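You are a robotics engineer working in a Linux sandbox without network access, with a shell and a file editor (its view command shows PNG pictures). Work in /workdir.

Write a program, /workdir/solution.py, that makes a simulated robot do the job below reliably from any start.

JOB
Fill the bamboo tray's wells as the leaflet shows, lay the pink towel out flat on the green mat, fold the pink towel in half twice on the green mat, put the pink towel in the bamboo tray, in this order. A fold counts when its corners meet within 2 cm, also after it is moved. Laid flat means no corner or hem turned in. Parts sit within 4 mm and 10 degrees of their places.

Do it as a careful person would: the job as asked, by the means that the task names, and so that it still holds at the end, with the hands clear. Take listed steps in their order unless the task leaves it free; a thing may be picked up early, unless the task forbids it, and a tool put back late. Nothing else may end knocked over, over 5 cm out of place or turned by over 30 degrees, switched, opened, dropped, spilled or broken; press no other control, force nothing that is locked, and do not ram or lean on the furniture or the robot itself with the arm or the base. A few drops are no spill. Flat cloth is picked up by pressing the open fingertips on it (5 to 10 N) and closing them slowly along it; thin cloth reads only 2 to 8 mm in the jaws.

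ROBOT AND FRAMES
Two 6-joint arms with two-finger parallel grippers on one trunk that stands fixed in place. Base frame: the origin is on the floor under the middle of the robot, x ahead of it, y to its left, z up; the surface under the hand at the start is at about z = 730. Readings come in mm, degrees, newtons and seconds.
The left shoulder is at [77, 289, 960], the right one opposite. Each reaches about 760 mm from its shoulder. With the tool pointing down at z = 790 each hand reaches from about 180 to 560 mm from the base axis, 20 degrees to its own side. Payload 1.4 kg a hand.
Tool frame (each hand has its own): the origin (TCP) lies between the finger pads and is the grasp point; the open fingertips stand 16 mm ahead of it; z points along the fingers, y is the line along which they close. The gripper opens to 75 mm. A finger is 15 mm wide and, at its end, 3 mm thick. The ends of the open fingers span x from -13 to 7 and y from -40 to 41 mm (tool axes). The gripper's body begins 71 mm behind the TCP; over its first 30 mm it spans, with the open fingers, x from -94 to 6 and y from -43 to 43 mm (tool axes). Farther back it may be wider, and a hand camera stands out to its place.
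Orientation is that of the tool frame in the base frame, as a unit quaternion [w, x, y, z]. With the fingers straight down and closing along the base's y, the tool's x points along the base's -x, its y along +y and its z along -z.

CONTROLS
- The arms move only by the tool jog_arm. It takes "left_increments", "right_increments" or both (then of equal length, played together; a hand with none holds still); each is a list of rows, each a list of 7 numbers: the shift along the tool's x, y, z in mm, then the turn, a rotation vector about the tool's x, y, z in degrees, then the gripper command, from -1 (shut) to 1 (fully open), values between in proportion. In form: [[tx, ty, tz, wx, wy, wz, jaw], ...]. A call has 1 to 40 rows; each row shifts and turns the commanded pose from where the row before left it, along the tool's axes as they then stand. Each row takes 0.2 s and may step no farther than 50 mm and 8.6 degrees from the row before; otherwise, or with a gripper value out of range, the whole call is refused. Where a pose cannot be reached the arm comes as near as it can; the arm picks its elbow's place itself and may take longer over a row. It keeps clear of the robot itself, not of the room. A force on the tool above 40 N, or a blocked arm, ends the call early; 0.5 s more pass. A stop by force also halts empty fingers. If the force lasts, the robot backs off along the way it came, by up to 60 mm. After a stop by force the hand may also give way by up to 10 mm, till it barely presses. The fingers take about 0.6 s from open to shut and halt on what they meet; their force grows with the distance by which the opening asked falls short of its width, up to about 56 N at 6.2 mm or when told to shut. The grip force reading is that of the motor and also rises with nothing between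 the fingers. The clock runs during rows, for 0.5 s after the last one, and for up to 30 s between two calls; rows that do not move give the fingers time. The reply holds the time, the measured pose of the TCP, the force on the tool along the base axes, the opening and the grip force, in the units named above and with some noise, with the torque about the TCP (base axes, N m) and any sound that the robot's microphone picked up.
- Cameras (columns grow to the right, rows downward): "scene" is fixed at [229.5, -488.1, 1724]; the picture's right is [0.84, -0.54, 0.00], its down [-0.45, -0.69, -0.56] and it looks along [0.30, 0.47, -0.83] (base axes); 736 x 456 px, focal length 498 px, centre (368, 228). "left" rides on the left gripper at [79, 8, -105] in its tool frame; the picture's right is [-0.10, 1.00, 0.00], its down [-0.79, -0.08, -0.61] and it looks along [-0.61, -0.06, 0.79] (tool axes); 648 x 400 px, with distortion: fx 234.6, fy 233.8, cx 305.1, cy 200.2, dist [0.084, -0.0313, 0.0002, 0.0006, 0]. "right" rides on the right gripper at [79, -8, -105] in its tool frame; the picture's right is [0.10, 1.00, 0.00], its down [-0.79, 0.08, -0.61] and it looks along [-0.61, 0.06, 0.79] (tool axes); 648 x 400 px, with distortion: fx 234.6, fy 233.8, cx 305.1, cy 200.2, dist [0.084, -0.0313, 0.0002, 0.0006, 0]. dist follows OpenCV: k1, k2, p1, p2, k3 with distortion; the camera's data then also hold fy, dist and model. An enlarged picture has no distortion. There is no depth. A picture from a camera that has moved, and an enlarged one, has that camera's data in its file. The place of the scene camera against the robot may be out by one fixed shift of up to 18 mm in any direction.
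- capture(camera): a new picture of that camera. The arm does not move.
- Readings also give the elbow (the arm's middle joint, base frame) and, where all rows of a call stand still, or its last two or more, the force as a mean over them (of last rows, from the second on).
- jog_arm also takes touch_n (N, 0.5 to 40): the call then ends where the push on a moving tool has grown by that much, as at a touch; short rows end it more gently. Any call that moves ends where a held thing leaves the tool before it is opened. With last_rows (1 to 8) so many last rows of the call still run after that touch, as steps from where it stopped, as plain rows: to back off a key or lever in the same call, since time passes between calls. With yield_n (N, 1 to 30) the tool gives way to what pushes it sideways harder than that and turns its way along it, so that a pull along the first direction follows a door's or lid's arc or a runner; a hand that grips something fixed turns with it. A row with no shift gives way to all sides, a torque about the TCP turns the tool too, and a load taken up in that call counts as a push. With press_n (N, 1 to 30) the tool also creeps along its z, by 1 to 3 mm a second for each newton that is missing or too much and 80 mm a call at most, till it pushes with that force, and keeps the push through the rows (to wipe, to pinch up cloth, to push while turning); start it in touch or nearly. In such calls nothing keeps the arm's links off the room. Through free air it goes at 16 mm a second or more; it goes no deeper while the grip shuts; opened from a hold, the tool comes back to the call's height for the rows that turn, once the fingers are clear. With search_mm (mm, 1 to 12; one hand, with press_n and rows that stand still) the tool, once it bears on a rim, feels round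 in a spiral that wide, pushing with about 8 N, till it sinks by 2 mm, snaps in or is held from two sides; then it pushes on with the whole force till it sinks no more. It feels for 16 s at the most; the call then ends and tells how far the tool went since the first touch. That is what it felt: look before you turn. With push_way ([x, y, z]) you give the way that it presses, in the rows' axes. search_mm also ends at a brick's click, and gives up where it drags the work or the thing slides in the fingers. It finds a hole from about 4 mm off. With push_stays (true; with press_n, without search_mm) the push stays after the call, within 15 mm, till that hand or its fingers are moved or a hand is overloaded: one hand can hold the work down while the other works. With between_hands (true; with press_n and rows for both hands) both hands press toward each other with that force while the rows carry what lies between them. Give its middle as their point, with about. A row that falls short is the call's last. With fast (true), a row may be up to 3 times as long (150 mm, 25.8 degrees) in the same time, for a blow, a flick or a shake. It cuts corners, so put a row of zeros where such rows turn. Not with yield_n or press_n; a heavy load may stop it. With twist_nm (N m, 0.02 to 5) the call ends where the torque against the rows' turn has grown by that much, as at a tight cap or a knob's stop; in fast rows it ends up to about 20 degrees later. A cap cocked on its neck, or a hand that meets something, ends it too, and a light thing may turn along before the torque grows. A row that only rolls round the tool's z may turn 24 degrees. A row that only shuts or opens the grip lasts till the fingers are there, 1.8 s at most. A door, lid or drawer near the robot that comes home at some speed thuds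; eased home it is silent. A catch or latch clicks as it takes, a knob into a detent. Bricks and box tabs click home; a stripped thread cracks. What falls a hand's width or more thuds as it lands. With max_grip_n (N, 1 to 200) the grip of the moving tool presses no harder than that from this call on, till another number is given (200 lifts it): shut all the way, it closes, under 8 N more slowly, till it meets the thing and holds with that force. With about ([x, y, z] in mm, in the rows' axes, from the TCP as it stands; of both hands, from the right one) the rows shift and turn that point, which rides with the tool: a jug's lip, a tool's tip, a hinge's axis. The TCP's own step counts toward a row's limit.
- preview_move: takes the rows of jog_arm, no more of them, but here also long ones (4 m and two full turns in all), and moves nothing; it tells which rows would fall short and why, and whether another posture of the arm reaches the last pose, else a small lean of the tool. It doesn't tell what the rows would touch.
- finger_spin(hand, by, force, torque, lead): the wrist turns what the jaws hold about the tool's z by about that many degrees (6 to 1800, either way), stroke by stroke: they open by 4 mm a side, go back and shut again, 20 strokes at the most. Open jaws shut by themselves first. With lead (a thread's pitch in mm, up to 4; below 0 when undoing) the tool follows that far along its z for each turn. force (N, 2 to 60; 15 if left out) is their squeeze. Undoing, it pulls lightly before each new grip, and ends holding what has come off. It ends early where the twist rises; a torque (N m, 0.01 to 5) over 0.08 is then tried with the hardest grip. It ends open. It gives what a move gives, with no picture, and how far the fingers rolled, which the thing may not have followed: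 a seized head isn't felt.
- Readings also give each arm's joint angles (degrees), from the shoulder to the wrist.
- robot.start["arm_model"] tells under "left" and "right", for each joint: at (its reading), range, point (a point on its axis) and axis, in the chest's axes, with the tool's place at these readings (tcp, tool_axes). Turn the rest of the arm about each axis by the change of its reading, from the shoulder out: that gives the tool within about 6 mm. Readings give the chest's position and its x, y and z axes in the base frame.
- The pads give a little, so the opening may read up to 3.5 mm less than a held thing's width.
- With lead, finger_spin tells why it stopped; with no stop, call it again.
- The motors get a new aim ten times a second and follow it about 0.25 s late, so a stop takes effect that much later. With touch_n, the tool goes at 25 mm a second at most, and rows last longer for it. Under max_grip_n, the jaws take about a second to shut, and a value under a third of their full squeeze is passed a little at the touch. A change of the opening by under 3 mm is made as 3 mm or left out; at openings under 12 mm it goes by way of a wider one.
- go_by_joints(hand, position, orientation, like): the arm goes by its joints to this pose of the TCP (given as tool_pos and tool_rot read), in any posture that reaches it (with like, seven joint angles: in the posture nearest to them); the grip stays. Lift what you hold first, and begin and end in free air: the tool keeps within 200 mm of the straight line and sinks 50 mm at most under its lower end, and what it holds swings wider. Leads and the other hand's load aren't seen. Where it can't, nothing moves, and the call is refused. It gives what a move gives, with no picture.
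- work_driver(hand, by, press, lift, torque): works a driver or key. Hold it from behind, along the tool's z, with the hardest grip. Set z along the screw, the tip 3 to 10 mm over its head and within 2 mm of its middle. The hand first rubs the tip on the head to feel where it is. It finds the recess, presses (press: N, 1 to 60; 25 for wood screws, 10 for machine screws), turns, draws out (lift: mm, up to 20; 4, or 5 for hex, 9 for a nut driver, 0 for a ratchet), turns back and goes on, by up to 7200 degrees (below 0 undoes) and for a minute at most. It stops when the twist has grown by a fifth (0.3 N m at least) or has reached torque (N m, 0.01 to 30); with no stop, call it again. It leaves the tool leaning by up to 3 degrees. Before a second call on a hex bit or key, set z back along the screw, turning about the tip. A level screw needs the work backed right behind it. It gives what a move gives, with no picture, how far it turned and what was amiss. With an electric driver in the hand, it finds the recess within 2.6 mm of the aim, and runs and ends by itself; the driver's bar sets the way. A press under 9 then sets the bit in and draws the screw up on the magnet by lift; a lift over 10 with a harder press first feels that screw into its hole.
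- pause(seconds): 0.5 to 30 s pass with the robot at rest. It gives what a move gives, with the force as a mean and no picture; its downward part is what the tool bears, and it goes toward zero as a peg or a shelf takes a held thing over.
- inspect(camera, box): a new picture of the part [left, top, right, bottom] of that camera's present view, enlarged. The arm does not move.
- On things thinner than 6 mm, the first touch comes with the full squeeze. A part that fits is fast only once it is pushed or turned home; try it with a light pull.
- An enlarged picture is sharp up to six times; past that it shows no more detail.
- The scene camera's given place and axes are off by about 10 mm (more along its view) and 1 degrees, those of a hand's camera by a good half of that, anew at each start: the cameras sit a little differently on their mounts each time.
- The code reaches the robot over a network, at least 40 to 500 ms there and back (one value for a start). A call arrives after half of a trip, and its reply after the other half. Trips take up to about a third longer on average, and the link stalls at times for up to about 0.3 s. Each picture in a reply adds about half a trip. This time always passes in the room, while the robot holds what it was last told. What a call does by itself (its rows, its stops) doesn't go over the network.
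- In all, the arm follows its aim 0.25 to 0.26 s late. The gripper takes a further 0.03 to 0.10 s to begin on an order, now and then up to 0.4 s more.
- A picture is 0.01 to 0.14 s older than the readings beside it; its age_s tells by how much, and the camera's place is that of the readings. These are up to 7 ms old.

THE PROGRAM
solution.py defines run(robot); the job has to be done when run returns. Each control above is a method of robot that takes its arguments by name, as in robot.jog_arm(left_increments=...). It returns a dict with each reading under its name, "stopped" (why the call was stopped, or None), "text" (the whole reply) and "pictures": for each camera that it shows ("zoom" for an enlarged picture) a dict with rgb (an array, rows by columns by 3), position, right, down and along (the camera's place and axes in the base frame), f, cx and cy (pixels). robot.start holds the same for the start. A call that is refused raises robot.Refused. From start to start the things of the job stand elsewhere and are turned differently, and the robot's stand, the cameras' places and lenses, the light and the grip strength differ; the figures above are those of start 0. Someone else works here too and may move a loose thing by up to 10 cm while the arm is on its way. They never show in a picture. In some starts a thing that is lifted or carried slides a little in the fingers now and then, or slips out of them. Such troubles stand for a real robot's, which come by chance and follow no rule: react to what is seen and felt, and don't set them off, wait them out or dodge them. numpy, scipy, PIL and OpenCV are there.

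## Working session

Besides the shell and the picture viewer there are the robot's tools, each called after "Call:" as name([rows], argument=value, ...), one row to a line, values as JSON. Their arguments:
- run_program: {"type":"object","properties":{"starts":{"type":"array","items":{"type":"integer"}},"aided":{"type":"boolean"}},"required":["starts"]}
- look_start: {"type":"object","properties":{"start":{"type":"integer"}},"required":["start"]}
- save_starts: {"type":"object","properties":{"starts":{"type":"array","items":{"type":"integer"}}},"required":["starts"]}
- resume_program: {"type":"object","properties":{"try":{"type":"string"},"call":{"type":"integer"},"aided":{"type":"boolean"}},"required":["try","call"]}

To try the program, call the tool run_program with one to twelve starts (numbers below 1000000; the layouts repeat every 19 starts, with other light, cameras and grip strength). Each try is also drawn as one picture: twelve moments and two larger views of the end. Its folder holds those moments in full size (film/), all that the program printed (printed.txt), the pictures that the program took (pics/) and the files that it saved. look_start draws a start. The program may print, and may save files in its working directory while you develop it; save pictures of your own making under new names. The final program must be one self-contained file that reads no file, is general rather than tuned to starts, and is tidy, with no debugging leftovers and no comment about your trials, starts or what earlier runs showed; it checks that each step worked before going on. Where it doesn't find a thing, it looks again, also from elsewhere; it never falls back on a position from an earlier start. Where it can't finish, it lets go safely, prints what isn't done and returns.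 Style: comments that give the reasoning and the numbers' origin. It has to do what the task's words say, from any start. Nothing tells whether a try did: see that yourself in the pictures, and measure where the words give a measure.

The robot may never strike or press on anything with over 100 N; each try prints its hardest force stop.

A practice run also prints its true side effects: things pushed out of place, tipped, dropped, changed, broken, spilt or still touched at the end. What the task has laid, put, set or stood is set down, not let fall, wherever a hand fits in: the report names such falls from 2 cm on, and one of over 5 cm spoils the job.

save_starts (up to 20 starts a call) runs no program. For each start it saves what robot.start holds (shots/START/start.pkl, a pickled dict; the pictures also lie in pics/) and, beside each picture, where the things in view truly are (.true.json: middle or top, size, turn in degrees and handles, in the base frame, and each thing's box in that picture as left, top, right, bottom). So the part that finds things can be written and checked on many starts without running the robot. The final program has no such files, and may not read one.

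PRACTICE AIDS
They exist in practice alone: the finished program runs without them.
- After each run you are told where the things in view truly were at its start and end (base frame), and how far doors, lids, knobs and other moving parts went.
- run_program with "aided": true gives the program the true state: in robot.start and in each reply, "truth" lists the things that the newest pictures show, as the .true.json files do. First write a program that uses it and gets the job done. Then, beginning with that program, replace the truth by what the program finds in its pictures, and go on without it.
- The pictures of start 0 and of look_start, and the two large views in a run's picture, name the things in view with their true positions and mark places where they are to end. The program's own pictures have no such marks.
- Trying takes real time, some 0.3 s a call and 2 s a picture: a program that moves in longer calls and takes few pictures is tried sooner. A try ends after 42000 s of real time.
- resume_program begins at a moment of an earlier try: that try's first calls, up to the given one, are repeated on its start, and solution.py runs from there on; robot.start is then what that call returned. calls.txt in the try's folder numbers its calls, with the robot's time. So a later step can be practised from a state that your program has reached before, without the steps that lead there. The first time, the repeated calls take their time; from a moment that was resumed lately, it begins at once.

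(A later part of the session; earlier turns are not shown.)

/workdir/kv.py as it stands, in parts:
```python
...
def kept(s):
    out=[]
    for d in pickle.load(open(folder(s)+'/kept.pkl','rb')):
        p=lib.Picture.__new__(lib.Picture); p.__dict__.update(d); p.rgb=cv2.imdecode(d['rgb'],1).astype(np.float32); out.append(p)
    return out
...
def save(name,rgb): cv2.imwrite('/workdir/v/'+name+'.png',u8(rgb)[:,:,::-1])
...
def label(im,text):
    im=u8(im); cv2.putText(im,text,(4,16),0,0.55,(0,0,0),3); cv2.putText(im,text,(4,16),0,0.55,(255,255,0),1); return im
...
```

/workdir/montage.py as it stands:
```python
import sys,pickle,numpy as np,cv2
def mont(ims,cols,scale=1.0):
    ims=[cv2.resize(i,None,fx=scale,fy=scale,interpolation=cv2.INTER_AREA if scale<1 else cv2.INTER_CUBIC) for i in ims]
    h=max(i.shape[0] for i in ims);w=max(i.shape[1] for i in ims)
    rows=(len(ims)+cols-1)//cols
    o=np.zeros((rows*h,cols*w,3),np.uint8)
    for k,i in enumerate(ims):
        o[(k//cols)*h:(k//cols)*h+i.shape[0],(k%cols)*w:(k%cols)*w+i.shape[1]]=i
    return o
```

```bash
cd /workdir && cat p4_parts.py
```

```text
# ---------------------------------------------------------------------------------------------
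# Seeing the parts. They are known by their bodies' colours, since glare can bleach their tops.
# ---------------------------------------------------------------------------------------------

def is_milky(rgb):
    red, blue, light = chroma(rgb)
    return ramp(red, -0.12, -0.05) * ramp(abs(blue + 0.08), 0.26, 0.16) * ramp(
        red, 0.28, 0.2) * ramp(light, 45, 70)


def is_red(rgb):
    red, blue, _ = chroma(rgb)
    return ramp(red, 0.6, 0.85) * ramp(blue, -0.55, -0.35)


def is_blue(rgb):
    red, blue, light = chroma(rgb)
    return ramp(red, 0.0, -0.1) * ramp(blue, 0.12, 0.22) * ramp(light, 30, 50)


def is_yellow(rgb):
    red, blue, _ = chroma(rgb)
    return ramp(red, 0.58, 0.45) * ramp(blue, -0.8, -1.05)


def is_mauve(rgb):
    """Purple to pink, as the bamboo's glow makes the block's sides."""
    red, blue, light = chroma(rgb)
    return ramp(red, -0.02, 0.05) * ramp(blue, 0.0, 0.08) * ramp(light, 25, 40)


def is_purple(rgb):
    red, blue, _ = chroma(rgb)
    return is_mauve(rgb) * ramp(blue, 0.1, 0.17) * ramp(blue - 0.45 * red, 0.0, 0.07)


# In the leaflet's order, which is also that of the wells. `levels` are (height above the foot,
# radius) of slices that have the part's colour, and `width` is that of its top. It is gripped at
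# the height `hold` with the force `grip`: a bottle by its cap, the fingertips ending 6 mm or more
# above its shoulder, and the block low and firmly, so that a push on its foot cannot tilt it.
Part = collections.namedtuple("Part", "name colour levels width hold grip square")
PARTS = (Part("base coat", is_milky, ((74, 5), (58, 5), (43, 7)), 16, 64, 25, False),
         Part("colour coat", is_red, ((23, 11),), 16, 64, 25, False),
         Part("gloss coat", is_blue, ((25, 11),), 16, 64, 25, False),
         Part("nail oil", is_yellow, ((16, 11),), 16, 64, 25, False),
         Part("sanding block", is_mauve, ((68, 10), (10, 11)), 25, 54, 33, True))
PART_HEIGHT, SHOULDER_HEIGHT, BLOCK_HALF = 74.0, 39.3, 12.2


def ground_at(tray, point):
    """The height of what a part would stand on here: the mat, the tray's floor or a well's."""
    u, v, _ = from_base(tray, point)
    if abs(u) > TRAY_HALF[0] or abs(v) > TRAY_HALF[1]:
        return MAT_Z
    return WELL_FLOOR_Z if v > RACK_FROM_V else TRAY_FLOOR_Z


def spot_part(calibration, pictures, part, around, radius):
    """Roughly where the part's foot is, within `radius` of a place, and how well that fits, up to
    1: its colour in all of its slices, and not in a ring around the first of them."""
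    plan = Plan(around[:2] - radius - 30, around[:2] + radius + 30, 2)
    offsets = np.hypot(*np.mgrid[-12:13, -12:13]) * plan.cell

    def mean_in(shape, layer):
        return cv2.filter2D(np.float32(layer), -1, np.float32(shape / shape.sum()))

    total, views = 0, 0
    for picture in pictures:
        slices = [(plan.view(picture, TRAY_FLOOR_Z + height), offsets <= size)
                  for height, size in part.levels]
        seen = np.min([mean_in(disc, view.max(-1) > 0) for view, disc in slices], 0)
        seen *= length(plan.xy - picture.place[:2]) < 1.3 * (picture.place[2] - MAT_Z)
        score = np.min([mean_in(disc, part.colour(view)) for view, disc in slices], 0)
        if part.colour is is_milky:
            # Glaring wood is milky too, but has no spot that outshines three quarters of what is
            # 12 mm around it. The nail oil's white cap has one, over a yellow body.
            shine = mean_in(offsets <= 4, np.log(slices[0][0][..., 2] + 6))
            beside = [np.roll(shine, np.int32(6.5 * toward(a)[:2]), (0, 1)) for a in range(0, 360, 45)]
            score *= ramp(shine - np.sort(beside, 0)[5], 0.05, 0.6)
            score -= 3 * mean_in(offsets <= 13, is_yellow(plan.view(picture, TRAY_FLOOR_Z + 16)))
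        else:
            if part.square:  # unlike the towel it is clearly purple on top
                score *= ramp(mean_in(slices[0][1], is_purple(slices[0][0])), 0, 0.4)
            score -= mean_in(abs(offsets - 20) < 2, part.colour(slices[0][0]))
        total, views = total + seen * score, views + seen
    u, v, _ = from_base(calibration.mat, plan.points(0)).transpose(2, 0, 1)
    score = (total / (views + 0.2) * in_box(u, v, MAT_HALF[0] - 20, MAT_HALF[1] - 20)
             * (length(plan.xy - around[:2]) <= radius))
    cell = np.unravel_index(score.argmax(), score.shape)
    foot = at_height(plan.xy[cell], 0)
    return at_height(foot, ground_at(calibration.tray, foot)), score[cell]


def fit_top(picture, part, guess, reach, yaws=(0,)):
    """The middle and turn of a part's top in an enlarged picture, within `reach` of a guess at the
    right height, and its outline's contrast: 0.5 or more for a true top. The outline goes where
    the colour steps across each of its eight pieces and not along them; the root of each step is
    taken so that no single strong edge can win."""
    best = (guess, yaws[0], 0.0)
    for step, span in ((0.8, reach), (0.15, 0.9)):
        plan = Plan(best[0][:2] - span - 24, best[0][:2] + span + 24, step / 2)
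        view = plan.view(picture, guess[2])
        view[~picture.holds(picture.project(plan.points(guess[2])))] = np.nan
        view = cv2.GaussianBlur(view, (0, 0), max(0.25 / plan.cell, 1.2))
        view = np.log(view + 25)  # steps count alike in light and in shadow
        shifts = np.arange(-span, span + 0.01, step)
        middles = best[0][:2] + np.stack(np.meshgrid(shifts, shifts), -1).reshape(-1, 1, 2)

        def steps(rim, way):
            cells = [((middles + (rim + side * step * way)[:, :2] - plan.low) / plan.cell)
                     .astype(np.float32) for side in (0.75, -0.75)]
            outer, inner = (cv2.remap(view, c[..., 1], c[..., 0], cv2.INTER_LINEAR) for c in cells)
            return np.nan_to_num(outer - inner).reshape(-1, 8, 5, 3)

        best = (*best[:2], -1.0)
        radii = np.arange(*(11.7, 12.6) if part.square else (5.6, 8.3), max(step / 2, 0.2))
        for yaw, radius in itertools.product(yaws, radii):
            if part.square:
                out = np.repeat([toward(yaw + 90 * k) for k in range(4)], 10, 0)
                rim = radius * out + np.cross(Z, out) * np.tile(np.linspace(-10, 10, 10), 4)[:, None]
            else:
                out = np.array([toward(angle) for angle in range(0, 360, 9)])
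                rim = radius * out
            across, along = length(steps(rim, out).mean(2)), length(steps(rim, np.cross(Z, out)))
            score = np.sqrt(np.maximum(across - along.mean(2), 0)).mean(1)
            if score.max() > best[2]:
                best = (at_height(middles[score.argmax(), 0], guess[2]), yaw, score.max())
        if step > 0.5:
            contrast = best[2]
            yaws = best[1] + np.arange(-3, 3.1, 0.5) if part.square else yaws
    return best[0], best[1], contrast


def part_edges(part):
    """Points and tangents, five to a piece, of the level edges that a hand's camera sees on a part
    in its jaws; the foot is the origin and x points to the camera. The first set tells best where
    the part is along the pads, the second how far it has slid."""
    if part.square:  # the near edge of its foot; the far edge of its top
        return [straight((x, -8, z), (x, 8, z), -X, 0.79)
                for x, z in ((BLOCK_HALF, 0), (-BLOCK_HALF, PART_HEIGHT))]
    # The rim of the glass foot and the cap's lower end; with them, the white ring on its top.
    low = np.vstack([np.roll(circle(z * Z, radius, count), seen // 2, 0)[:seen]
                     for z, radius, count, seen in ((0.2, 13.8, 76, 30), (39.3, 8, 38, 15))])
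    return low, np.vstack([low, circle(PART_HEIGHT * Z, 6.9, 30)])


def edge_contrast(picture, part, points, tangents):
    """For each piece of five points, the root of how much more the colour changes across it than
    along it, in 1.2 mm. For the block only purple counts, as the rack's edges run beside its own."""
    per_mm = picture.focal[0] / 160  # a held part is about 160 mm from the camera
    view = cv2.GaussianBlur(picture.rgb, (0, 0), 0.3 * per_mm)
    view = np.dstack([ramp(chroma(view)[1], -0.1, 0.4)] * 3) if part.square else np.log(view + 25)
    pixels = picture.project(points)
    way = unit(picture.project(points + tangents) - pixels)
    right, down = (cv2.remap(cv2.Sobel(view, -1, *order) * per_mm * 1.2 / 8,
                             *np.float32(pixels).transpose(2, 0, 1), cv2.INTER_LINEAR)
                   for order in ((1, 0), (0, 1)))
    across, along = ((right * a + down * b).reshape(len(points), -1, 5, 3)
                     for a, b in ((way[..., 1:], -way[..., :1]), (way[..., :1], way[..., 1:])))
    return np.sqrt(np.maximum(length(across.mean(2)) - length(along).mean(2), 0))


def well_of(calibration, number):
    return to_base(calibration.tray, (WELL_U[number], WELL_V, WELL_FLOOR_Z))


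def shows_tray(picture):
    return picture.fitted[1:].sum() >= 25


def view_tray(rig, earlier=()):
    """A picture of the tray from above. If the tray isn't where it was, it is found anew."""
    calibration = rig.calibration
    for _ in range(3):
        corners = to_base(calibration.tray, [(u, v, PARTS_TOP) for u in (-110, 0, 110)
                                             for v in (-150, 0, 165)])
        pictures = [look_over(rig, corners, earlier)]
        if shows_tray(pictures[0]):
            return pictures[0]
        pictures.append(look_over(rig, corners, [*earlier, *pictures]))
        refit_tray(rig, pictures)
    raise Trouble("the tray cannot be made out")


def find_parts(rig, seated, views):
    """The feet of all five parts; those in `seated` are in their wells. At least so many views
    are taken, and more until every other part has been seen."""
    calibration, pictures = rig.calibration, []
    for _ in range(4):
        pictures.append(view_tray(rig, pictures))
        spots = [(well_of(calibration, number), 1) if number in seated
                 else spot_part(calibration, pictures, part, at_height(calibration.tray, 0), 260)
                 for number, part in enumerate(PARTS)]
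        spots = dev_spots(rig, spots)  # DEV
        if len(pictures) >= views and min(s for _, s in spots) > (0.3 if len(pictures) == 1 else 0.2):
            feet = [foot for foot, _ in spots]
            rig.standing = [(*from_base(calibration.tray, foot)[:2], 18, 18) for foot in feet]
            return feet
    raise Trouble("not all of the parts can be seen standing")


# ---------------------------------------------------------------------------------------------
# Filling the wells
# ---------------------------------------------------------------------------------------------

PADS = vec(-3, 0, 0)  # the middle of the pads, which goes on a part's axis
CARRY_GAP = 26  # under a carried part: as far as it can slide before it leaves the fingers
# Outer corners of a finger (x, thickness, z in tool axes), which widens like a wedge from its end.
FINGER_POINTS = np.array([(x, thick, z) for z, back, thick in ((16, -13, 3), (8, -20, 5.5), (0, -28, 8), (-20, -46, 14))
                          for x in (back, back / 2, 0, 7)], float)


def part_pose(part, foot, axes):
    return foot + part.hold * Z - axes @ PADS, axes


def finger_gap(pose, opening, cylinders):
    """The least distance between the fingers and upright cylinders (foot, radius, height)."""
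    finger = FINGER_POINTS + Y * opening / 2
    points = pose[0] + np.vstack([finger, finger * (1, -1, 1)]) @ pose[1].T
    return min(np.maximum(length((points - foot)[:, :2]) - radius, points[:, 2] - foot[2] - height).min()
               for foot, radius, height in cylinders)


def plan_grasp(rig, number, feet, yaw):
    """The hand, its axes at the part, and its turn on the way to the well. The part stays upright,
    so one pitch has to reach both places; and it is turned no more than it must be."""
    part, foot, well = PARTS[number], feet[number], well_of(rig.calibration, number)
    others = [(feet[k], radius, height) for k in range(len(PARTS)) if k != number
              for radius, height in ((17 if PARTS[k].square else 9, PART_HEIGHT), (15, SHOULDER_HEIGHT))]
    square_up = wrap(rig.calibration.tray[2] - yaw, 90) if part.square else 0
    options = []
    for hand in HANDS:
        radial = bearing(well - ARM_BASE[hand])
        for heading, pitch, spin in itertools.product(
                yaw + np.arange(0, 360, 90 if part.square else 15), range(-20, 41, 5),
                (0, 90, -90) if part.square else (0, 40, -40)):
            cost = (abs(pitch - 5) + abs(wrap(heading - radial)) / 6 + 2 * abs(spin)
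                    + length(well - ARM_BASE[hand]) / 10)
            options.append((cost, hand, heading, pitch, spin + square_up))
    for _, hand, heading, pitch, spin in sorted(options):
        axes = attitude(heading, pitch)
        ends = [(foot, axes, part.width + 26), (well, turn(Z * spin) @ axes, part.width + 9)]
        if all(rig.room(hand, *part_pose(part, point + up * Z, held)) > 2
               and finger_gap(part_pose(part, point, held), opening, others) > 1.5
               for point, held, opening in ends for up in (0, 119 - part.hold)):
            return hand, axes, spin
    raise Trouble(f"no hand can take the {part.name} to its well")


def way_to_well(tray, start, number, others):
    """Places for a carried part's foot up to the front of its well. It goes round the others
    just above the tray's floor, and over them only if it must."""
    gate = to_base(tray, (WELL_U[number], WELL_V - 48, 0))
    others = np.array(others) * (1, 1, 0)
    nodes = np.vstack([start * (1, 1, 0), gate] + [circle(foot, 48, 8)[:, 0] for foot in others])
    legs = nodes[None] - nodes[:, None]
    costs = length(legs) + 1e-3
    for foot in others:
        along = np.clip(((foot - nodes[:, None]) * legs).sum(-1) / costs**2, 0, 1)
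        costs[length(nodes[:, None] + along[..., None] * legs - foot) < 41] = np.inf
    _, before = csgraph.dijkstra(costs, indices=1, return_predecessors=True)
    if before[0] < 0:
        return [at_height(point, PARTS_TOP + CARRY_GAP) for point in (start, to_base(tray, (WELL_U[number], WELL_V, 0)))]
    node, way = 0, [nodes[0]]
    while node != 1:
        way += [*np.linspace(nodes[node], nodes[before[node]], 2 + int(costs[node, before[node]] / 15))[1:]]
        node = before[node]
    u, v, _ = from_base(tray, way).T
    from_walls = np.min([TRAY_HALF[0] - abs(u), v + TRAY_HALF[1], RACK_FROM_V - v], 0)
    return [at_height(point, RACK_Z + CARRY_GAP - (RACK_Z - TRAY_FLOOR_Z) * ramp(gap, 26, 46))
            for point, gap in zip(way, from_walls)]


def sight_part(rig, hand, part, foot):
    """Looks at a part close before the open hand, and gives its foot and its turn; None if it or
    the tray has been moved away, or if it doesn't stand upright."""
    picture = rig.look(hand)
    rough, score = spot_part(rig.calibration, [picture], part, foot, 30)
    note("sight", part.name, rough - foot, score, picture.fitted)  # DEV
    rough, score = dev_spots(rig, [(rough, score)], PARTS.index(part))[0]  # DEV
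    if score < 0.15 or not shows_tray(picture):
        return None
    top = rough + PART_HEIGHT * Z
    close = rig.close_up(picture, circle(top, 36, 8)[:, 0], 0)
    top, yaw, contrast = fit_top(close, part, top, 12, rig.calibration.tray[2]
                                 + np.arange(-45, 45, 5 if part.square else 90))
    note("top", top - rough, yaw, contrast)  # DEV
    return (top - PART_HEIGHT * Z, yaw) if contrast > 0.42 else None


def press_down(rig, hand, force, openings, **options):
    """Lets the hand creep straight down till it presses with that force, a row for each opening."""
    down = [round(float(k), 3) for k in -rig.pose(hand)[1][2]]
    return rig.grip({hand: openings}, press_n=force, push_way=down, **options)


HELD_BOX = (205, 80, 405, 275)  # holds all of a gripped part


class Held:
    """A part that a hand has just gripped where it stood; the pads have centred and squared it."""

    def __init__(self, rig, hand, part, foot):
        self.rig, self.hand, self.part = rig, hand, part
        place, axes = rig.pose(hand)
        self.foot_in_tool = (foot - place) @ axes * (1, 0, 1)
        self.heading = bearing(axes[:, 1]) - 90
        self.pitch = math.degrees(math.atan2(-axes[2, 0], -axes[2, 2]))
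        # A bottle's faint edges tell its place about as well as the look before the grip did.
        self.edges = part_edges(part)
        self.follow(self.snap(), self.edges[0], X, (-7, 7), 1 if part.square else 0.5)

    def snap(self):
        picture = self.rig.snap(self.hand, HELD_BOX)
        keep("held", picture)  # DEV
        return picture

    def follow(self, picture, edges, way, limits, trust=1.0, least=0.0):
        """Finds how far the part's edges lie off along a way (in the axes of part_edges) and takes
        that into account, unless it is less than `least`."""
        place, axes = picture.tool
        near = unit(at_height(axes[:, 0], 0))
        upright = np.stack([near, np.cross(Z, near), Z], 1)
        offsets = np.arange(*limits, 0.25)
        shifts = (offsets[:, None, None] * way + np.array([-Y, 0 * Y, Y])).reshape(-1, 1, 3)
        points = place + axes @ self.foot_in_tool + (shifts + edges[:, 0]) @ upright.T
        score = edge_contrast(picture, self.part, points, edges[:, 1] @ upright.T).mean(1)
        score = score.reshape(-1, 3).max(1)
        offset = offsets[np.argmax(score - 0.004 * abs(offsets))]
        note("follow", way, offset, score.max())  # DEV
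        if score.max() > 0.3 and abs(offset) >= least:
            self.foot_in_tool = self.foot_in_tool + trust * offset * (upright @ way) @ axes

    def check(self):
        """Follows what has happened to the lifted part: it may slide, and the soft block may also
        tilt, which moves its foot along the pads. False if the part has slipped out."""
        if self.is_there():
            picture = self.snap()
            self.follow(picture, self.edges[1], -Z, (-6, 22), least=4.5)
            if self.part.square:
                self.follow(picture, self.edges[0], X, (-12, 12))
        return self.is_there()

    def foot(self):
        place, axes = self.rig.pose(self.hand)
        return place + axes @ self.foot_in_tool

    def pose(self, foot, heading):
        axes = attitude(heading, self.pitch)
        return foot - axes @ self.foot_in_tool, axes

    def is_there(self):
        give = 11 if self.part.square else 3.5  # foam reads thinner the harder it is held
        return -give < self.rig.width[self.hand] - self.part.width < 3


def take_part(rig, number, feet):
    """Grips a part by its top. Gives it as Held, with the heading that it needs at its well; None
    if it was not where it had been seen."""
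    part, calibration = PARTS[number], rig.calibration
    yaw = calibration.tray[2]
    for _ in range(3):
        planned, planned_yaw = feet[number], yaw
        hand, axes, spin = plan_grasp(rig, number, feet, yaw)
        note("plan", part.name, hand, bearing(-axes[:, 0]), math.degrees(math.asin(-axes[2, 0])), spin)  # DEV
        rig.travel({hand: part_pose(part, planned + (114 - part.hold) * Z, axes), other(hand): rest_pose(other(hand))},
                   {hand: part.width + 26}, rest=2)
        seen = sight_part(rig, hand, part, planned)
        if seen is None:
            return None
        feet[number], yaw = seen[0], seen[1] if part.square else yaw
        if length(feet[number] - planned) < 10 and abs(yaw - planned_yaw) < 8:
            break
    else:
        return None
    axes, in_tray = turn(Z * (yaw - planned_yaw)) @ axes, from_base(calibration.tray, feet[number])
    if not rig.move({hand: [part_pose(part, feet[number] + up * Z, axes) for up in (96 - part.hold, 0)]}, 70, rest=1):
        return None
    # A finger that met the cap first would tip the bottle, so the hand is centred once more.
    picture = rig.look(hand)
    feet[number] = to_base(calibration.tray, in_tray)
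    note("centre", picture.fitted, (rig.pose(hand)[0] - part_pose(part, feet[number], axes)[0]) @ axes)  # DEV
    rig.settle({hand: part_pose(part, feet[number], axes)}, within=1.5, tries=2)
    rig.grip({hand: [part.width + 8, 0]}, rest=1, max_grip_n=part.grip)
    held = Held(rig, hand, part, feet[number])
    dev_held(rig, held, "gripped", look=True)  # DEV
    return (held, held.heading + spin) if held.is_there() else None


def lower_part(rig, held, number, heading, along):
    """Brings the foot down to the mouth of its well, `along` mm off in the pads' direction. Coming
    down in steps takes out what friction has left, on the side where it will stay."""
    def above(height):
        return held.pose(at_height(well_of(rig.calibration, number), RACK_Z + height)
                         + along * toward(heading), heading)

    for height in (10, 7, 4.5, 3, 2):
        rig.move({held.hand: [above(height)]}, 30, rest=1)
        if height == 7:
            rig.look(held.hand)
        if height < 5 and length((rig.pose(held.hand)[0] - above(0)[0])[:2]) < 0.9:
            break
    rig.move({held.hand: [above(-3)]}, 30, rest=1)


def sink_part(rig, held, number, heading):
    """Lowers the held part into its well, aiming by pictures of the rack. True once it is in.
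    A bottle has 1.5 mm all round and its rounded foot finds the way from 1 mm more; the pads centre
    it between them but not along them, so if it lands on the rim it is tried a step farther along.
    The block has only 1 mm and a sharp edge, but is held firmly enough to feel its way in."""
    hand, square = held.hand, held.part.square

    def depth():
        return RACK_Z - held.foot()[2]

    for along in (0, 0, -2.3, 2.3) if square else (0, -2.3, 2.3, -4.6, 4.6, 0):
        above = at_height(well_of(rig.calibration, number), RACK_Z + CARRY_GAP)
        rig.move({hand: [held.pose(above, heading)]}, 80, rest=2)
        if not shows_tray(rig.look(hand)) or not held.check():
            return False
        dev_held(rig, held, "hover", number, look=True)  # DEV
        heading += wrap(rig.calibration.tray[2] - heading, 90) * square
        lower_part(rig, held, number, heading, along)
        before = -math.inf
        while before + 3 < depth() < RACK_Z - WELL_FLOOR_Z - 2:
            before = depth()
            press_down(rig, hand, 3, [0] * 10)
            dev_held(rig, held, f"pressed {along}", number)  # DEV
        if square and depth() < 8:
            press_down(rig, hand, 3, [0] * 6, search_mm=5)
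            rig.calibration.loosen_tray(6)
            dev_held(rig, held, f"pressed search", number)  # DEV
        if depth() >= 12:
            return held.is_there()
        rig.calibration.loosen_tray(2)
        rig.shift({hand: (depth() + 8) * Z}, 40)
    return False


def leave_part(rig, hand, part):
    """Opens by 4 mm a side, which keeps the fingers off the next well's part, and rises clear."""
    rig.grip({hand: max(rig.width[hand], part.width + 8)}, rest=1)
    place, axes = rig.pose(hand)
    above = at_height(place, max(place[2], PARTS_TOP + 42))
    rig.move({hand: [(above, axes)]}, 100)
    rig.grip({hand: 55}, rest=1)


def seat_part(rig, number, feet):
    """One try at taking a part to its well; it ends with the hands empty and above the parts.
    True if the part is then seen standing in its well."""
    taken = take_part(rig, number, feet)
    sunk = False
    if taken is not None:
        held, heading = taken
        start, hand = feet[number], held.hand
        way = way_to_well(rig.calibration.tray, start, number, feet[:number] + feet[number + 1:])
        stages = list(zip(way, np.linspace(held.heading, heading, len(way))))
        rig.move({hand: [held.pose(*stages[0])]}, 50, rest=1)
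        if held.check():
            rig.move({hand: [held.pose(*stage) for stage in stages]}, 110)
        sunk = held.is_there() and sink_part(rig, held, number, heading)
        if not sunk and held.is_there():  # back to where it stood, to be gripped afresh
            rig.move({hand: [held.pose(*stage) for stage in stages[::-1]]}, 80, rest=1)
            if held.check():
                rig.move({hand: [held.pose(start + 3 * Z, held.heading)]}, 40)
                press_down(rig, hand, 3, [0] * 8)
    for low in [hand for hand in HANDS if rig.pose(hand)[0][2] < PARTS_TOP + 35]:
        leave_part(rig, low, PARTS[number])
    if not sunk:
        return False
    rig.calibration.empty_wells.discard(number)
    picture = rig.look(hand)
    top = well_of(rig.calibration, number) + PART_HEIGHT * Z
    seen, _, contrast = fit_top(rig.close_up(picture, circle(top, 25, 8)[:, 0], 0), PARTS[number],
                                top, 7, [rig.calibration.tray[2]])
    note("seated?", seen - top, contrast)  # DEV
    return contrast > 0.4 and length(seen - top) < 5


def fill_wells(rig):
    seated = set()
    for number, part in enumerate(PARTS):
        for attempt in range(5):
            # In a single view glare may pass for the white base coat, and parts may hide others.
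            if seat_part(rig, number, find_parts(rig, seated, 1 if number and not attempt else 2)):
                seated.add(number)
                break
            rig.calibration.empty_wells.add(number)
        else:
            raise Trouble(f"the {part.name} does not go into its well")
```

```bash
cd /workdir && ls runs | tail -32 | tr '\n' ' '; for s in 3 7; do python kv.py 082_start$s | tr ' ' '\n' | grep -E ':(z|v)[ABC]' | tr '\n' ' '; ./lg 082_start$s 'Q combed' 150; done; python kv.py 082_start7 zA,zB,zC 2 700
```

```text
080_start12 080_start18 080_start6 081_start12 082_start1 082_start14 082_start17 082_start3 082_start7 082_start8 083_start7 084_start7 085_start7 086_start7 087_start7 088_start7 089_start7 090_start7 091_start7 092_start7 093_start0 093_start2 093_start4 093_start5 093_start6 093_start9 094_start0 094_start10 094_start11 094_start14 094_start7 094_start8 102:vB#288 104:zB#289 #285 505s Q combed (0, 0, 3) (23, 0, 7) (-1, -9, 8) (6, 0, 22) max 26
99:vB#277 101:zB#278 #274 454s Q combed (0, 0, 3) (1, -11, 7) (27, 1, 16) (12, 3, 21) max 29
```

View /workdir/v/a.png

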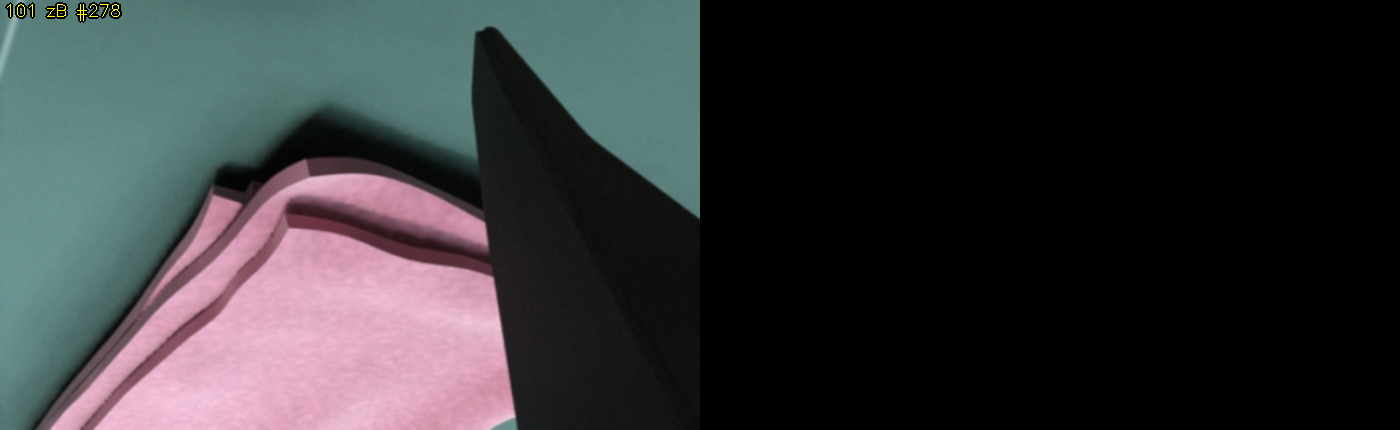

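```bash
cd /workdir && cat > t46.py <<'E'
import kv,cv2,numpy as np
from montage import mont
ims=[]
for s in (1,3,7,8,14,17):
    for p in kv.kept(f'082_start{s}'):
        if p.tag in('zA','zB','zC'):
            ims.append(kv.label(cv2.resize(p.rgb,(460,int(460*p.rgb.shape[0]/p.rgb.shape[1])),interpolation=cv2.INTER_AREA),f'{s} {p.tag}'))
kv.save('a',mont(ims,3))
E
python t46.py; for s in 1 3 7 8 14 17; do ./lg 082_start$s 'Q combed' 150; done
```

```text
#361 666s Q combed (0, 0, 3) (-3, -19, 5) (-2, -14, 20) (-10, -5, 21) max 19
#285 505s Q combed (0, 0, 3) (23, 0, 7) (-1, -9, 8) (6, 0, 22) max 26
#274 454s Q combed (0, 0, 3) (1, -11, 7) (27, 1, 16) (12, 3, 21) max 29
#312 634s Q combed (0, 0, 3) (0, -7, 8) (10, 3, 16) (-6, 4, 21) max 16
#310 555s Q combed (0, 0, 3) (-1, -8, 8) (20, 0, 16) (5, 3, 20) max 22
#341 567s Q combed (0, 0, 3) (24, -2, 7) (-1, -9, 8) (6, 3, 23) max 26
```

View /workdir/v/a.png

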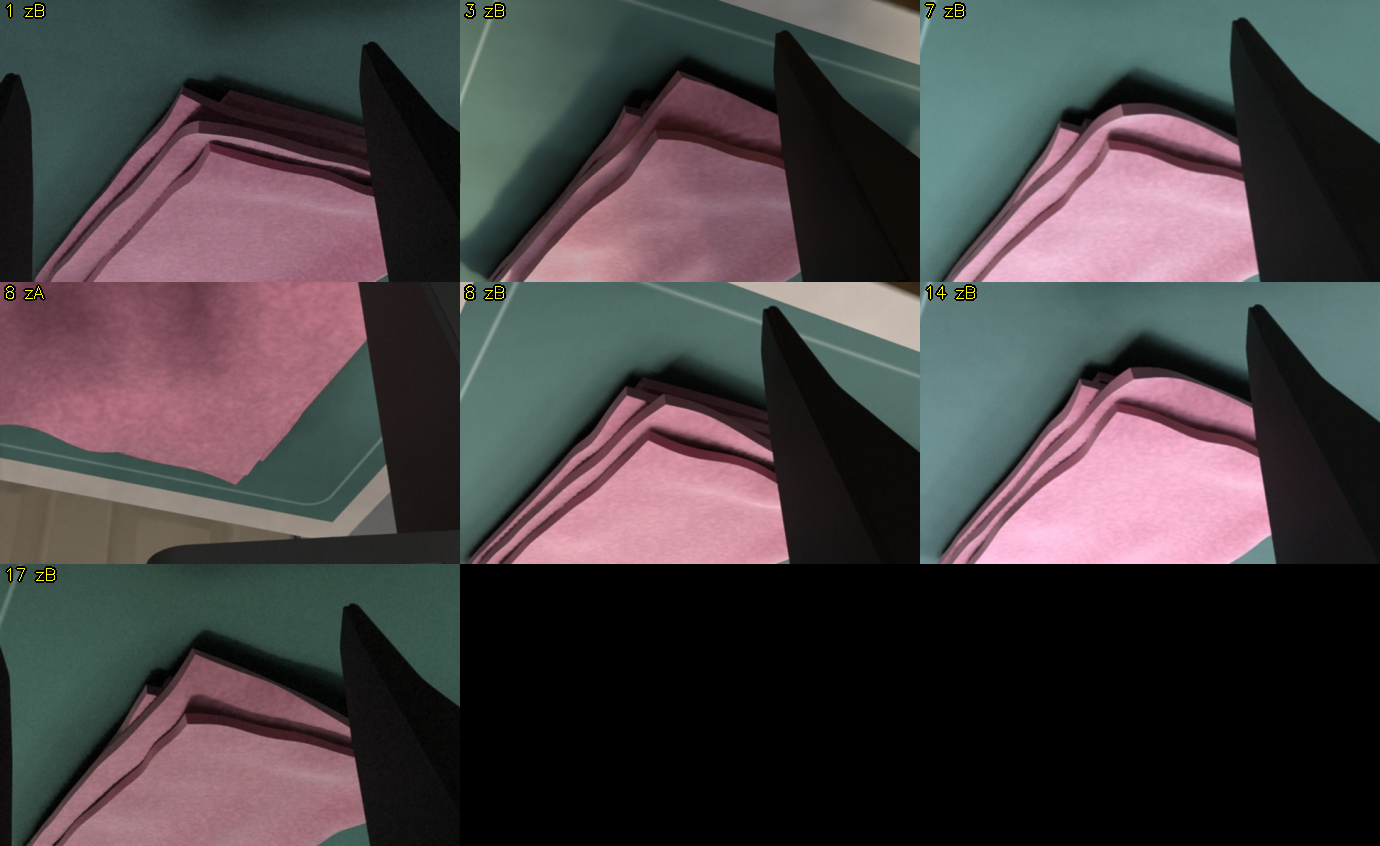

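```bash
cd /workdir && for s in 0 2 4 5 6 9; do echo == $s; ./lg 093_start$s ' Q | F1 |SLIDE' 130 | cut -d' ' -f3-; done; for s in 8 14; do echo == $s; ./lg 094_start$s ' Q | F1 |SLIDE' 130 | cut -d' ' -f3-; done
```

```text
== 0
== 2
F1 0 -7
F1 4 -7
Q down (0, 0, 3) (-1, -7, 8) (-83, 5, 26) (-71, 0, 43) max 83
Q unrolled (0, 0, 3) (0, -7, 7) (21, -8, 7) (3, -10, 22) max 22
Q seen (0, 0, 3) (-1, -7, 7) (20, -9, 7) (2, -10, 22) max 22
SLIDE (array([408., 130., 730.]), np.float64(141.80970087691878)) -90 [369.3 244.6 755.4]
Q seen (0, 0, 3) (-1, -7, 7) (21, -10, 7) (-7, -14, 21) max 28
Q before (0, 0, 3) (-1, -7, 7) (21, -10, 7) (-7, -14, 21) max 28
Q free (0, 0, 8) (2, -6, 12) (20, -14, 14) (1, -19, 26) max 24
Q seen (0, 0, 8) (1, -6, 12) (18, -16, 14) (-1, -19, 26) max 24
== 4
F1 2 -7
F1 7 -5
Q down (0, 0, 3) (2, -7, 8) (-83, -9, 47) (-40, -9, 48) max 85
Q unrolled (0, 0, 3) (2, -7, 7) (12, -13, 8) (-7, -18, 20) max 19
Q seen (0, 0, 3) (1, -7, 7) (11, -14, 8) (-7, -18, 20) max 19
SLIDE (array([407.9, 130. , 730. ]), np.float64(139.11421562526687)) -90 [368.7 249.6 755.8]
Q seen (0, 0, 3) (2, -8, 7) (12, -15, 8) (-15, -22, 20) max 27
Q before (0, 0, 3) (2, -8, 7) (12, -15, 8) (-15, -22, 20) max 27
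Q free (0, 0, 8) (16, -11, 11) (5, -1, 12) (2, -16, 25) max 20
Q seen (0, 0, 8) (13, -15, 11) (5, -3, 12) (-2, -16, 25) max 20
== 5
F1 1 -9
F1 5 -8
Q down (0, 0, 3) (1, -8, 8) (-57, -9, 41) (-78, 10, 48) max 81
Q unrolled (0, 0, 3) (1, -8, 7) (16, -11, 12) (-5, -13, 20) max 21
Q seen (0, 0, 3) (0, -8, 7) (15, -12, 12) (-6, -13, 20) max 21
SLIDE (array([439.3, 130. , 730. ]), np.float64(139.08565235158613)) -90 [401.  242.7 753.5]
Q seen (0, 0, 3) (1, -7, 8) (17, -13, 12) (-6, -15, 20) max 23
Q before (0, 0, 3) (1, -7, 8) (17, -13, 12) (-6, -15, 20) max 23
Q free (0, 0, 8) (4, -7, 12) (17, -15, 16) (3, -14, 24) max 23
Q seen (0, 0, 8) (3, -7, 12) (16, -16, 16) (2, -14, 24) max 23
== 6
F1 0 -8
F1 4 -5
Q down (0, 0, 3) (0, -8, 9) (-70, -8, 28) (-66, -4, 35) max 71
Q unrolled (0, 0, 3) (-1, -8, 8) (-73, -7, 29) (-62, -6, 35) max 74
Q seen (0, 0, 3) (31, -1, 5) (-2, -8, 8) (14, -3, 16) max 33
SLIDE (array([484.9, 130. , 730. ]), np.float64(138.61680876731106)) -90 [442.  242.8 755.8]
Q seen (0, 0, 3) (30, -2, 5) (-1, -8, 8) (12, -6, 17) max 32
Q before (0, 0, 3) (30, -2, 5) (-1, -8, 8) (12, -6, 17) max 32
Q free (0, 0, 8) (21, -9, 10) (-3, -9, 13) (5, -11, 25) max 24
Q seen (0, 0, 8) (21, -9, 10) (-3, -9, 13) (5, -11, 25) max 24
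== 9
F1 0 -8
F1 3 -5
Q down (0, 0, 3) (0, -9, 7) (-78, 6, 35) (-70, -1, 42) max 79
Q unrolled (0, 0, 3) (1, -9, 8) (15, -8, 16) (-2, -8, 20) max 17
Q seen (0, 0, 3) (1, -9, 8) (15, -9, 16) (-2, -8, 20) max 17
SLIDE (array([408., 130., 730.]), np.float64(137.71715966632144)) -90 [365.7 250.3 755.3]
Q seen (0, 0, 3) (0, -8, 8) (13, -9, 16) (-6, -9, 21) max 19
Q before (0, 0, 3) (0, -8, 8) (13, -9, 16) (-6, -9, 21) max 19
Q free (0, 0, 8) (11, -3, 10) (21, -10, 17) (6, -12, 25) max 23
Q seen (0, 0, 8) (11, -4, 10) (20, -11, 17) (5, -12, 25) max 23
== 8
F1 -8 14
F1 8 -13
Q down (0, 0, 3) (8, -13, 5) (-63, -3, 36) (-76, 23, 39) max 92
Q unrolled (0, 0, 3) (9, -12, 6) (-12, -11, 21) (-17, 5, 21) max 31
Q seen (0, 0, 3) (9, -13, 6) (-12, -11, 21) (-16, 6, 21) max 31
SLIDE 20 -240 100 -45 [386.6 400.5 754.9]
Q seen (0, 0, 3) (9, -13, 6) (-23, 3, 21) (-14, -12, 22) max 36
Q before (0, 0, 3) (9, -13, 6) (-23, 3, 21) (-14, -12, 22) max 36
Q free (0, 0, 8) (13, -5, 9) (-8, -9, 26) (-30, -2, 26) max 43
Q seen (0, 0, 8) (12, -8, 9) (-10, -7, 26) (-30, 3, 26) max 43
== 14
F1 10 -3
F1 13 -14
Q down (0, 0, 3) (9, -3, 6) (-70, 25, 37) (-46, 13, 46) max 84
Q unrolled (0, 0, 3) (9, -3, 7) (2, 9, 19) (-6, 18, 22) max 26
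Q seen (0, 0, 3) (9, -3, 7) (2, 9, 19) (-5, 19, 22) max 26
SLIDE 40 -160 60 -15 [356.8 245.9 755.9]
Q seen (0, 0, 3) (8, -2, 7) (-1, 7, 20) (-10, 16, 22) max 26
SLIDE 20 -40 0 45 [365.7 109.8 752.5]
Q seen (0, 0, 3) (8, -4, 7) (-1, 7, 20) (-11, 15, 22) max 27
Q before (0, 0, 3) (8, -4, 7) (-1, 7, 20) (-11, 15, 22) max 27
Q free (0, 0, 8) (13, 2, 9) (4, 9, 22) (-6, 12, 26) max 22
Q seen (0, 0, 8) (13, -1, 9) (6, 8, 22) (-3, 13, 26) max 22
```

```bash
cd /workdir && cat t45.py; python t45.py 080 081 082 093 094
```

```text
import re,glob,sys,numpy as np
np.set_printoptions(suppress=True,precision=0,linewidth=220)
for f in sorted(sum((glob.glob(f'runs/{r}_*/log.txt') for r in sys.argv[1:]),[])):
    L=open(f).read().split('\n')
    for i,l in enumerate(L):
        if ' Q unrolled' in l:
            g=lambda key:next((re.sub(r'\s+',' ',x.split(key)[1]) for x in L[i::-1] if key in x),'')
            print(f.split('/')[1][2:].replace('start',''),'P',g('left pressed').replace('array',''),'|S',g('left shut'),'|W',g(' W ')[:22],'|U',g('Q unrolled')[11:])
0_0 P  [-2.8 0.5 4.3] w 54.1 c2[-46. -40. 5.] c1[-52. -36. 10.] |S  [-5.3 1.4 4.4] w 8.6 c2[-40. -35. 3.] c1[-45. -32. 6.] |W 7.3 [ 1.2 -1.6 24.2] |U (2, -7, 8) (-76, 10, 32) (-62, 5, 39) max 79
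0_6 P  [ 0.3 -1. 5.8] w 54.0 c2[-50. -29. 3.] c1[-58. -25. 5.] |S  [-0.3 -1.3 6.2] w 8.0 c2[-42. -30. 3.] c1[-47. -29. 8.] |W 6.8 [ 1.3 -1.2 25.6] |U (1, -6, 9) (8, 8, 22) (-6, 6, 23) max 16
2_1 P  [-1.5 0.2 5.9] w 54.4 c2[-43. -30. 4.] c1[-54. -30. 9.] |S  [-3.1 2.1 6.3] w 10.4 c2[-37. -23. 3.] c1[-45. -28. 7.] |W 8.0 [ 1.5 -1.5 24.3] |U (-3, -19, 5) (-1, -14, 20) (-10, -5, 21) max 19
2_14 P  [-0.5 0.5 6.6] w 54.0 c2[-53. -36. 3.] c1[-59. -31. 5.] |S  [-3.2 -0. 7.2] w 8.8 c2[-53. -14. 3.] c1[-57. -10. 11.] |W 6.0 [-0.8 -1.1 26.5] |U (0, -8, 8) (20, 0, 16) (5, 3, 20) max 22
2_17 P  [-0.4 -1.4 6.4] w 53.7 c2[-45. -32. 3.] c1[-53. -30. 7.] |S  [-1. -1.7 6.8] w 8.8 c2[-44. -11. 2.] c1[-44. -20. 3.] |W 8.2 [-0. -1.1 24.7] |U (24, -1, 7) (-1, -9, 8) (6, 3, 23) max 26
2_3 P  [-1.2 1. 6.6] w 54.2 c2[-44. -34. 3.] c1[-52. -32. 6.] |S  [-3.3 -0.8 7.7] w 9.0 c2[-45. -13. 3.] c1[-52. -7. 5.] |W 7.0 [-0.2 -2.7 26.6] |U (23, 1, 7) (-1, -9, 8) (6, 0, 22) max 26
2_7 P  [-0.9 0.9 4.8] w 53.8 c2[-47. -33. 3.] c1[-56. -27. 3.] |S  [-1.6 -1.3 4.9] w 8.6 c2[-43. -20. 3.] c1[-46. -26. 19.] |W 7.4 [-0.1 -0.2 23.3] |U (1, -11, 7) (27, 1, 16) (12, 3, 21) max 29
2_8 P  [ 0.9 -1.4 5.6] w 54.1 c2[-46. -28. 3.] c1[-53. -29. 8.] |S  [-1.4 -0.5 6. ] w 10.2 c2[-41. -22. 5.] c1[-46. -26. 14.] |W 8.2 [-0.6 -2.5 24.9] |U (0, -7, 8) (10, 3, 16) (-6, 4, 21) max 16
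3_2 P  [-1.5 0.3 7.1] w 51.8 c2[-43. -35. 3.] c1[-51. -31. 6.] |S  [-3.1 -0.7 7.2] w 7.6 c2[-44. -19. 3.] c1[-50. -13. 5.] |W 6.2 [-1.1 -0.7 24.4] |U (0, -7, 7) (21, -8, 7) (3, -10, 22) max 22
3_4 P  [-0.2 -1.4 5.7] w 52.0 c2[-50. -35. 3.] c1[-55. -29. 19.] |S  [-1.9 -2.1 6.1] w 5.0 c2[-49. -19. 3.] c1[-43. -32. 14.] |W 4.2 [-1.1 -1. 23.5] |U (2, -7, 7) (12, -13, 8) (-7, -18, 20) max 19
3_5 P  [ 0.9 -0.8 6.6] w 52.0 c2[-47. -34. 3.] c1[-54. -29. 7.] |S  [-1. -2.1 7.2] w 7.5 c2[-47. -16. 4.] c1[-51. -21. 10.] |W 5.4 [-1.9 -2.2 25.8] |U (1, -8, 7) (16, -11, 12) (-5, -13, 20) max 21
3_6 P  [-2.2 2.6 5.8] w 51.6 c2[-44. -41. 3.] c1[-49. -37. 7.] |S  [-1.5 1.6 6. ] w 8.4 c2[-38. -33. 3.] c1[-43. -30. 7.] |W 7.2 [-0. -0.2 23.8] |U (-1, -8, 8) (-73, -7, 29) (-62, -6, 35) max 74
3_9 P  [-2.5 0.4 5.6] w 52.1 c2[-48. -35. 3.] c1[-53. -32. 7.] |S  [-5. -0.1 6.6] w 9.3 c2[-44. -16. 4.] c1[-47. -27. 9.] |W 8.1 [ 1.2 -0.4 24.1] |U (1, -9, 8) (15, -8, 16) (-2, -8, 20) max 17
4_0 P  [-2.8 1.7 4.9] w 51.7 c2[-46. -39. 6.] c1[-51. -34. 8.] |S  [-4.4 -0.9 4.6] w 9.4 c2[-41. -25. 3.] c1[-48. -21. 5.] |W 6.8 [ 0.4 -0.7 24.1] |U (4, -17, 5) (-6, -14, 16) (-20, -10, 19) max 25
4_10 P  [ 1.5 -2. 7. ] w 52.4 c2[-47. -29. 4.] c1[-51. -25. 8.] |S  [-1.9 1.3 6.8] w 7.0 c2[-35. -24. 12.] c1[-42. -21. 14.] |W 6.1 [ 1.8 -0.4 23.1] |U (4, -10, 9) (-10, -6, 19) (-20, -2, 22) max 25
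4_11 P  [-1.4 -1.2 6.4] w 51.8 c2[-49. -35. 3.] c1[-55. -26. 5.] |S  [-2.6 -1.5 6.1] w 8.8 c2[-42. -26. 3.] c1[-48. -25. 8.] |W 7.7 [-0.8 -1.2 23.8] |U (4, -8, 8) (-7, -6, 22) (-16, -3, 23) max 21
4_14 P  [-2.7 2.6 6. ] w 52.0 c2[-42. -35. 3.] c1[-54. -19. 5.] |S  [-6.4 4.9 5.7] w 8.2 c2[-32. -25. 11.] c1[-44. -24. 15.] |W 6.5 [ 1.1 0.2 24.5] |U (9, -3, 7) (2, 9, 19) (-6, 18, 22) max 26
4_7 P  [-3.1 0.5 4.7] w 51.9 c2[-41. -35. 3.] c1[-50. -28. 4.] |S  [-5. -0.5 4. ] w 8.2 c2[-37. -22. 3.] c1[-45. -19. 9.] |W 6.2 [ 0.3 -0.1 23.6] |U (3, -12, 7) (-12, 7, 21) (4, 2, 22) max 24
4_8 P  [ 0.8 -0.3 4.8] w 52.0 c2[-39. -34. 6.] c1[-53. -25. 3.] |S  [-1.5 2.2 4.9] w 8.5 c2[-24. -25. 14.] c1[-40. -26. 13.] |W 6.5 [ 1.2 -0.6 23.9] |U (9, -12, 6) (-12, -11, 21) (-17, 5, 21) max 31
```

```bash
cd /workdir && sed -n '/^def fold_along/,/^def comb/p' sol_082_dev.py | grep -v DEV; for s in 2 4 5 9; do ./lg 093_start$s 'END' 170; done;  for s in 0 7 8 10 11 14; do ./lg 094_start$s 'END' 170; done
```

```text
def fold_along(rig, cloth, sheet, work):
    """The first fold. Each hand pinches the middle of a short hem; lifted, the halves hang side by
    side, and they are laid down away from the robot. False if the hands cannot reach the hems."""
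    def middle(picture, point):
        """An error here counts twice in the fold, so the hem is measured again from close by."""
        points = Plan(point[:2] - 200, point[:2] + 200, 1).points(MAT_Z + LAYER - 1)
        pink, bare, glare, _ = sort_cloth(picture, points, rig.calibration.mat)
        hem = points[ndimage.binary_opening((pink | glare) & ~bare, np.ones((3, 3)))] - point
        hem = hem[abs(hem @ sheet.along) < 11] @ sheet.across
        whole = len(hem) and abs(np.ptp(hem) - TOWEL_SHORT) < 16
        return point + (hem.min() + hem.max()) / 2 * sheet.across if whole else point

    plans = [plan_pinch(rig, hand, end - 13 * SIDE[hand] * sheet.along, bearing(-SIDE[hand] * sheet.along))
             for hand, end in zip(HANDS, sheet.corners.mean(1)[::-1])]
    if max(plan.cost for plan in plans) == math.inf:
        return False
    rig.travel({"right": rest_pose("right")})
    if all(pinch(rig, cloth, plan, 50, 8, 260, middle) is not None for plan in plans):
        span = length((tip_of(rig, "left") - tip_of(rig, "right"))[:2])

        def way(*stages):
            return {hand: [(to_base(work, (u, SIDE[hand] * span / 2, MAT_Z + z)),
                            leaning(attitude(work[2] - 90 * SIDE[hand]), -toward(work[2]), lean))
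                           for u, z, lean in stages] for hand in HANDS}

        # The hems graze the mat at first, so that they trail instead of curling under. The top
        # layer is on the inside of the bend at the jaws and gains 9 mm there; leaning lessens that.
        if (raise_cloth(rig, HANDS, 40) and raise_cloth(rig, HANDS, 160)
                and bring(rig, way((-30, 155, 0)), 110, rest=3)
                and bring(rig, way((-15, 136, 0), (70, 105, 5), (120, 62, 18), (150, 36, 28), (170, 14, 32)), 110, rest=1)):
            let_go(rig, HANDS, 40)
    return True


FLAP_INSET, FLAP_OPENING, FLAP_SIDE = 30, 54, 55


def fold_across(rig, cloth, strip):
    """The second fold. The left hand pinches a ridge across both layers at the strip's right end
    and turns that end over onto the left one. False if it cannot reach."""
    # The strip is a little bowed, so each end is reckoned from its own hem.
    hems = unit(strip.corners[:, 1] - strip.corners[:, 0])
    alongs, (start, goal) = np.cross(Z, hems), strip.corners[:, 0] + FLAP_SIDE * hems
    plan = plan_pinch(rig, "left", start + FLAP_INSET * alongs[0], bearing(hems[0]))
    if plan.cost == math.inf:
        return False
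    rig.travel({"right": rest_pose("right")})
    shift = pinch(rig, cloth, plan, FLAP_OPENING, 10, 200)
    if shift is None:
        return True
    # Let go, the ridge and the flap beyond it unroll by their length less 9 mm that slipped under
    # the fingertips. The more the hand has leaned over, the less the two layers part in doing so:
    # 13 mm at 55 degrees, which is all that the gripper's body allows at the table. The ridge has
    # also drawn the corners 8 mm toward the jaws.
    start = plan.point + shift
    goal = goal + shift - (FLAP_INSET + FLAP_OPENING / 2 - 9) * alongs[1] - 8 * hems[1]

    def way(*stages):
        return {"left": [(start + part * (goal - start) + z * Z,
                          leaning(attitude(bearing(hem)), np.cross(hem, Z), lean))
                         for part, z, lean in stages for hem in [hems[0] + part * (hems[1] - hems[0])]]}

    if (bring(rig, {"left": [(start + 12 * alongs[0] + 35 * Z, plan.axes)]}, 70)
            and bring(rig, way((0.2, 88, 16), (0.45, 110, 38), (0.75, 82, 55), (0.9, 49, 55)), 100)
            and bring(rig, way((1, 23, 55)), 60, rest=1)):
        let_go(rig, ["left"])
        comb(rig, strip.corners[1, 0] + shift + 40 * hems[1], alongs[1])
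    return True


def comb(rig, end, along):
#266 465s END guess [ -7.9 -11.3] seen [-7.6 -5.3] true [array([-15.,   1.]), array([-15.,  -6.])]
#267 428s END guess [ -9.7 -10.3] seen [-9.6 -9.3] true [array([-21.,   1.]), array([-19.,  -6.])]
#285 500s END guess [ -9.8 -12.2] seen [-14.7  -5.1] true [array([-23.,   0.]), array([-22.,  -7.])]
#269 421s END guess [-7.7 -8.3] seen [-7.7 -8.3] true [array([-15.,  -1.]), array([-15.,  -9.])]
#322 605s END guess [-12.7  -9.2] seen [-6.6 -2.3] true [array([-18.,  11.]), array([-16.,  -6.])]
#300 484s END guess [-10.7  -8.3] seen [-9.7 -9.3] true [array([-18.,   4.]), array([-15.,  -9.])]
#272 527s END guess [-9.9 -7. ] seen [-6.8 -6.1] true [array([-18.,   9.]), array([-11.,  -5.])]
#354 557s END guess [-13.   -9.9] seen [-10.8  -5. ] true [array([-17.,   3.]), array([-14.,  -8.])]
#312 523s END guess [-8.7 -8.3] seen [-6.7 -4.3] true [array([-15.,   0.]), array([-12.,  -9.])]
#277 439s END guess [-10.5  -7.2] seen [-8.7 -9.3] true [array([-26.,  -7.]), array([-18.,  -9.])]
```

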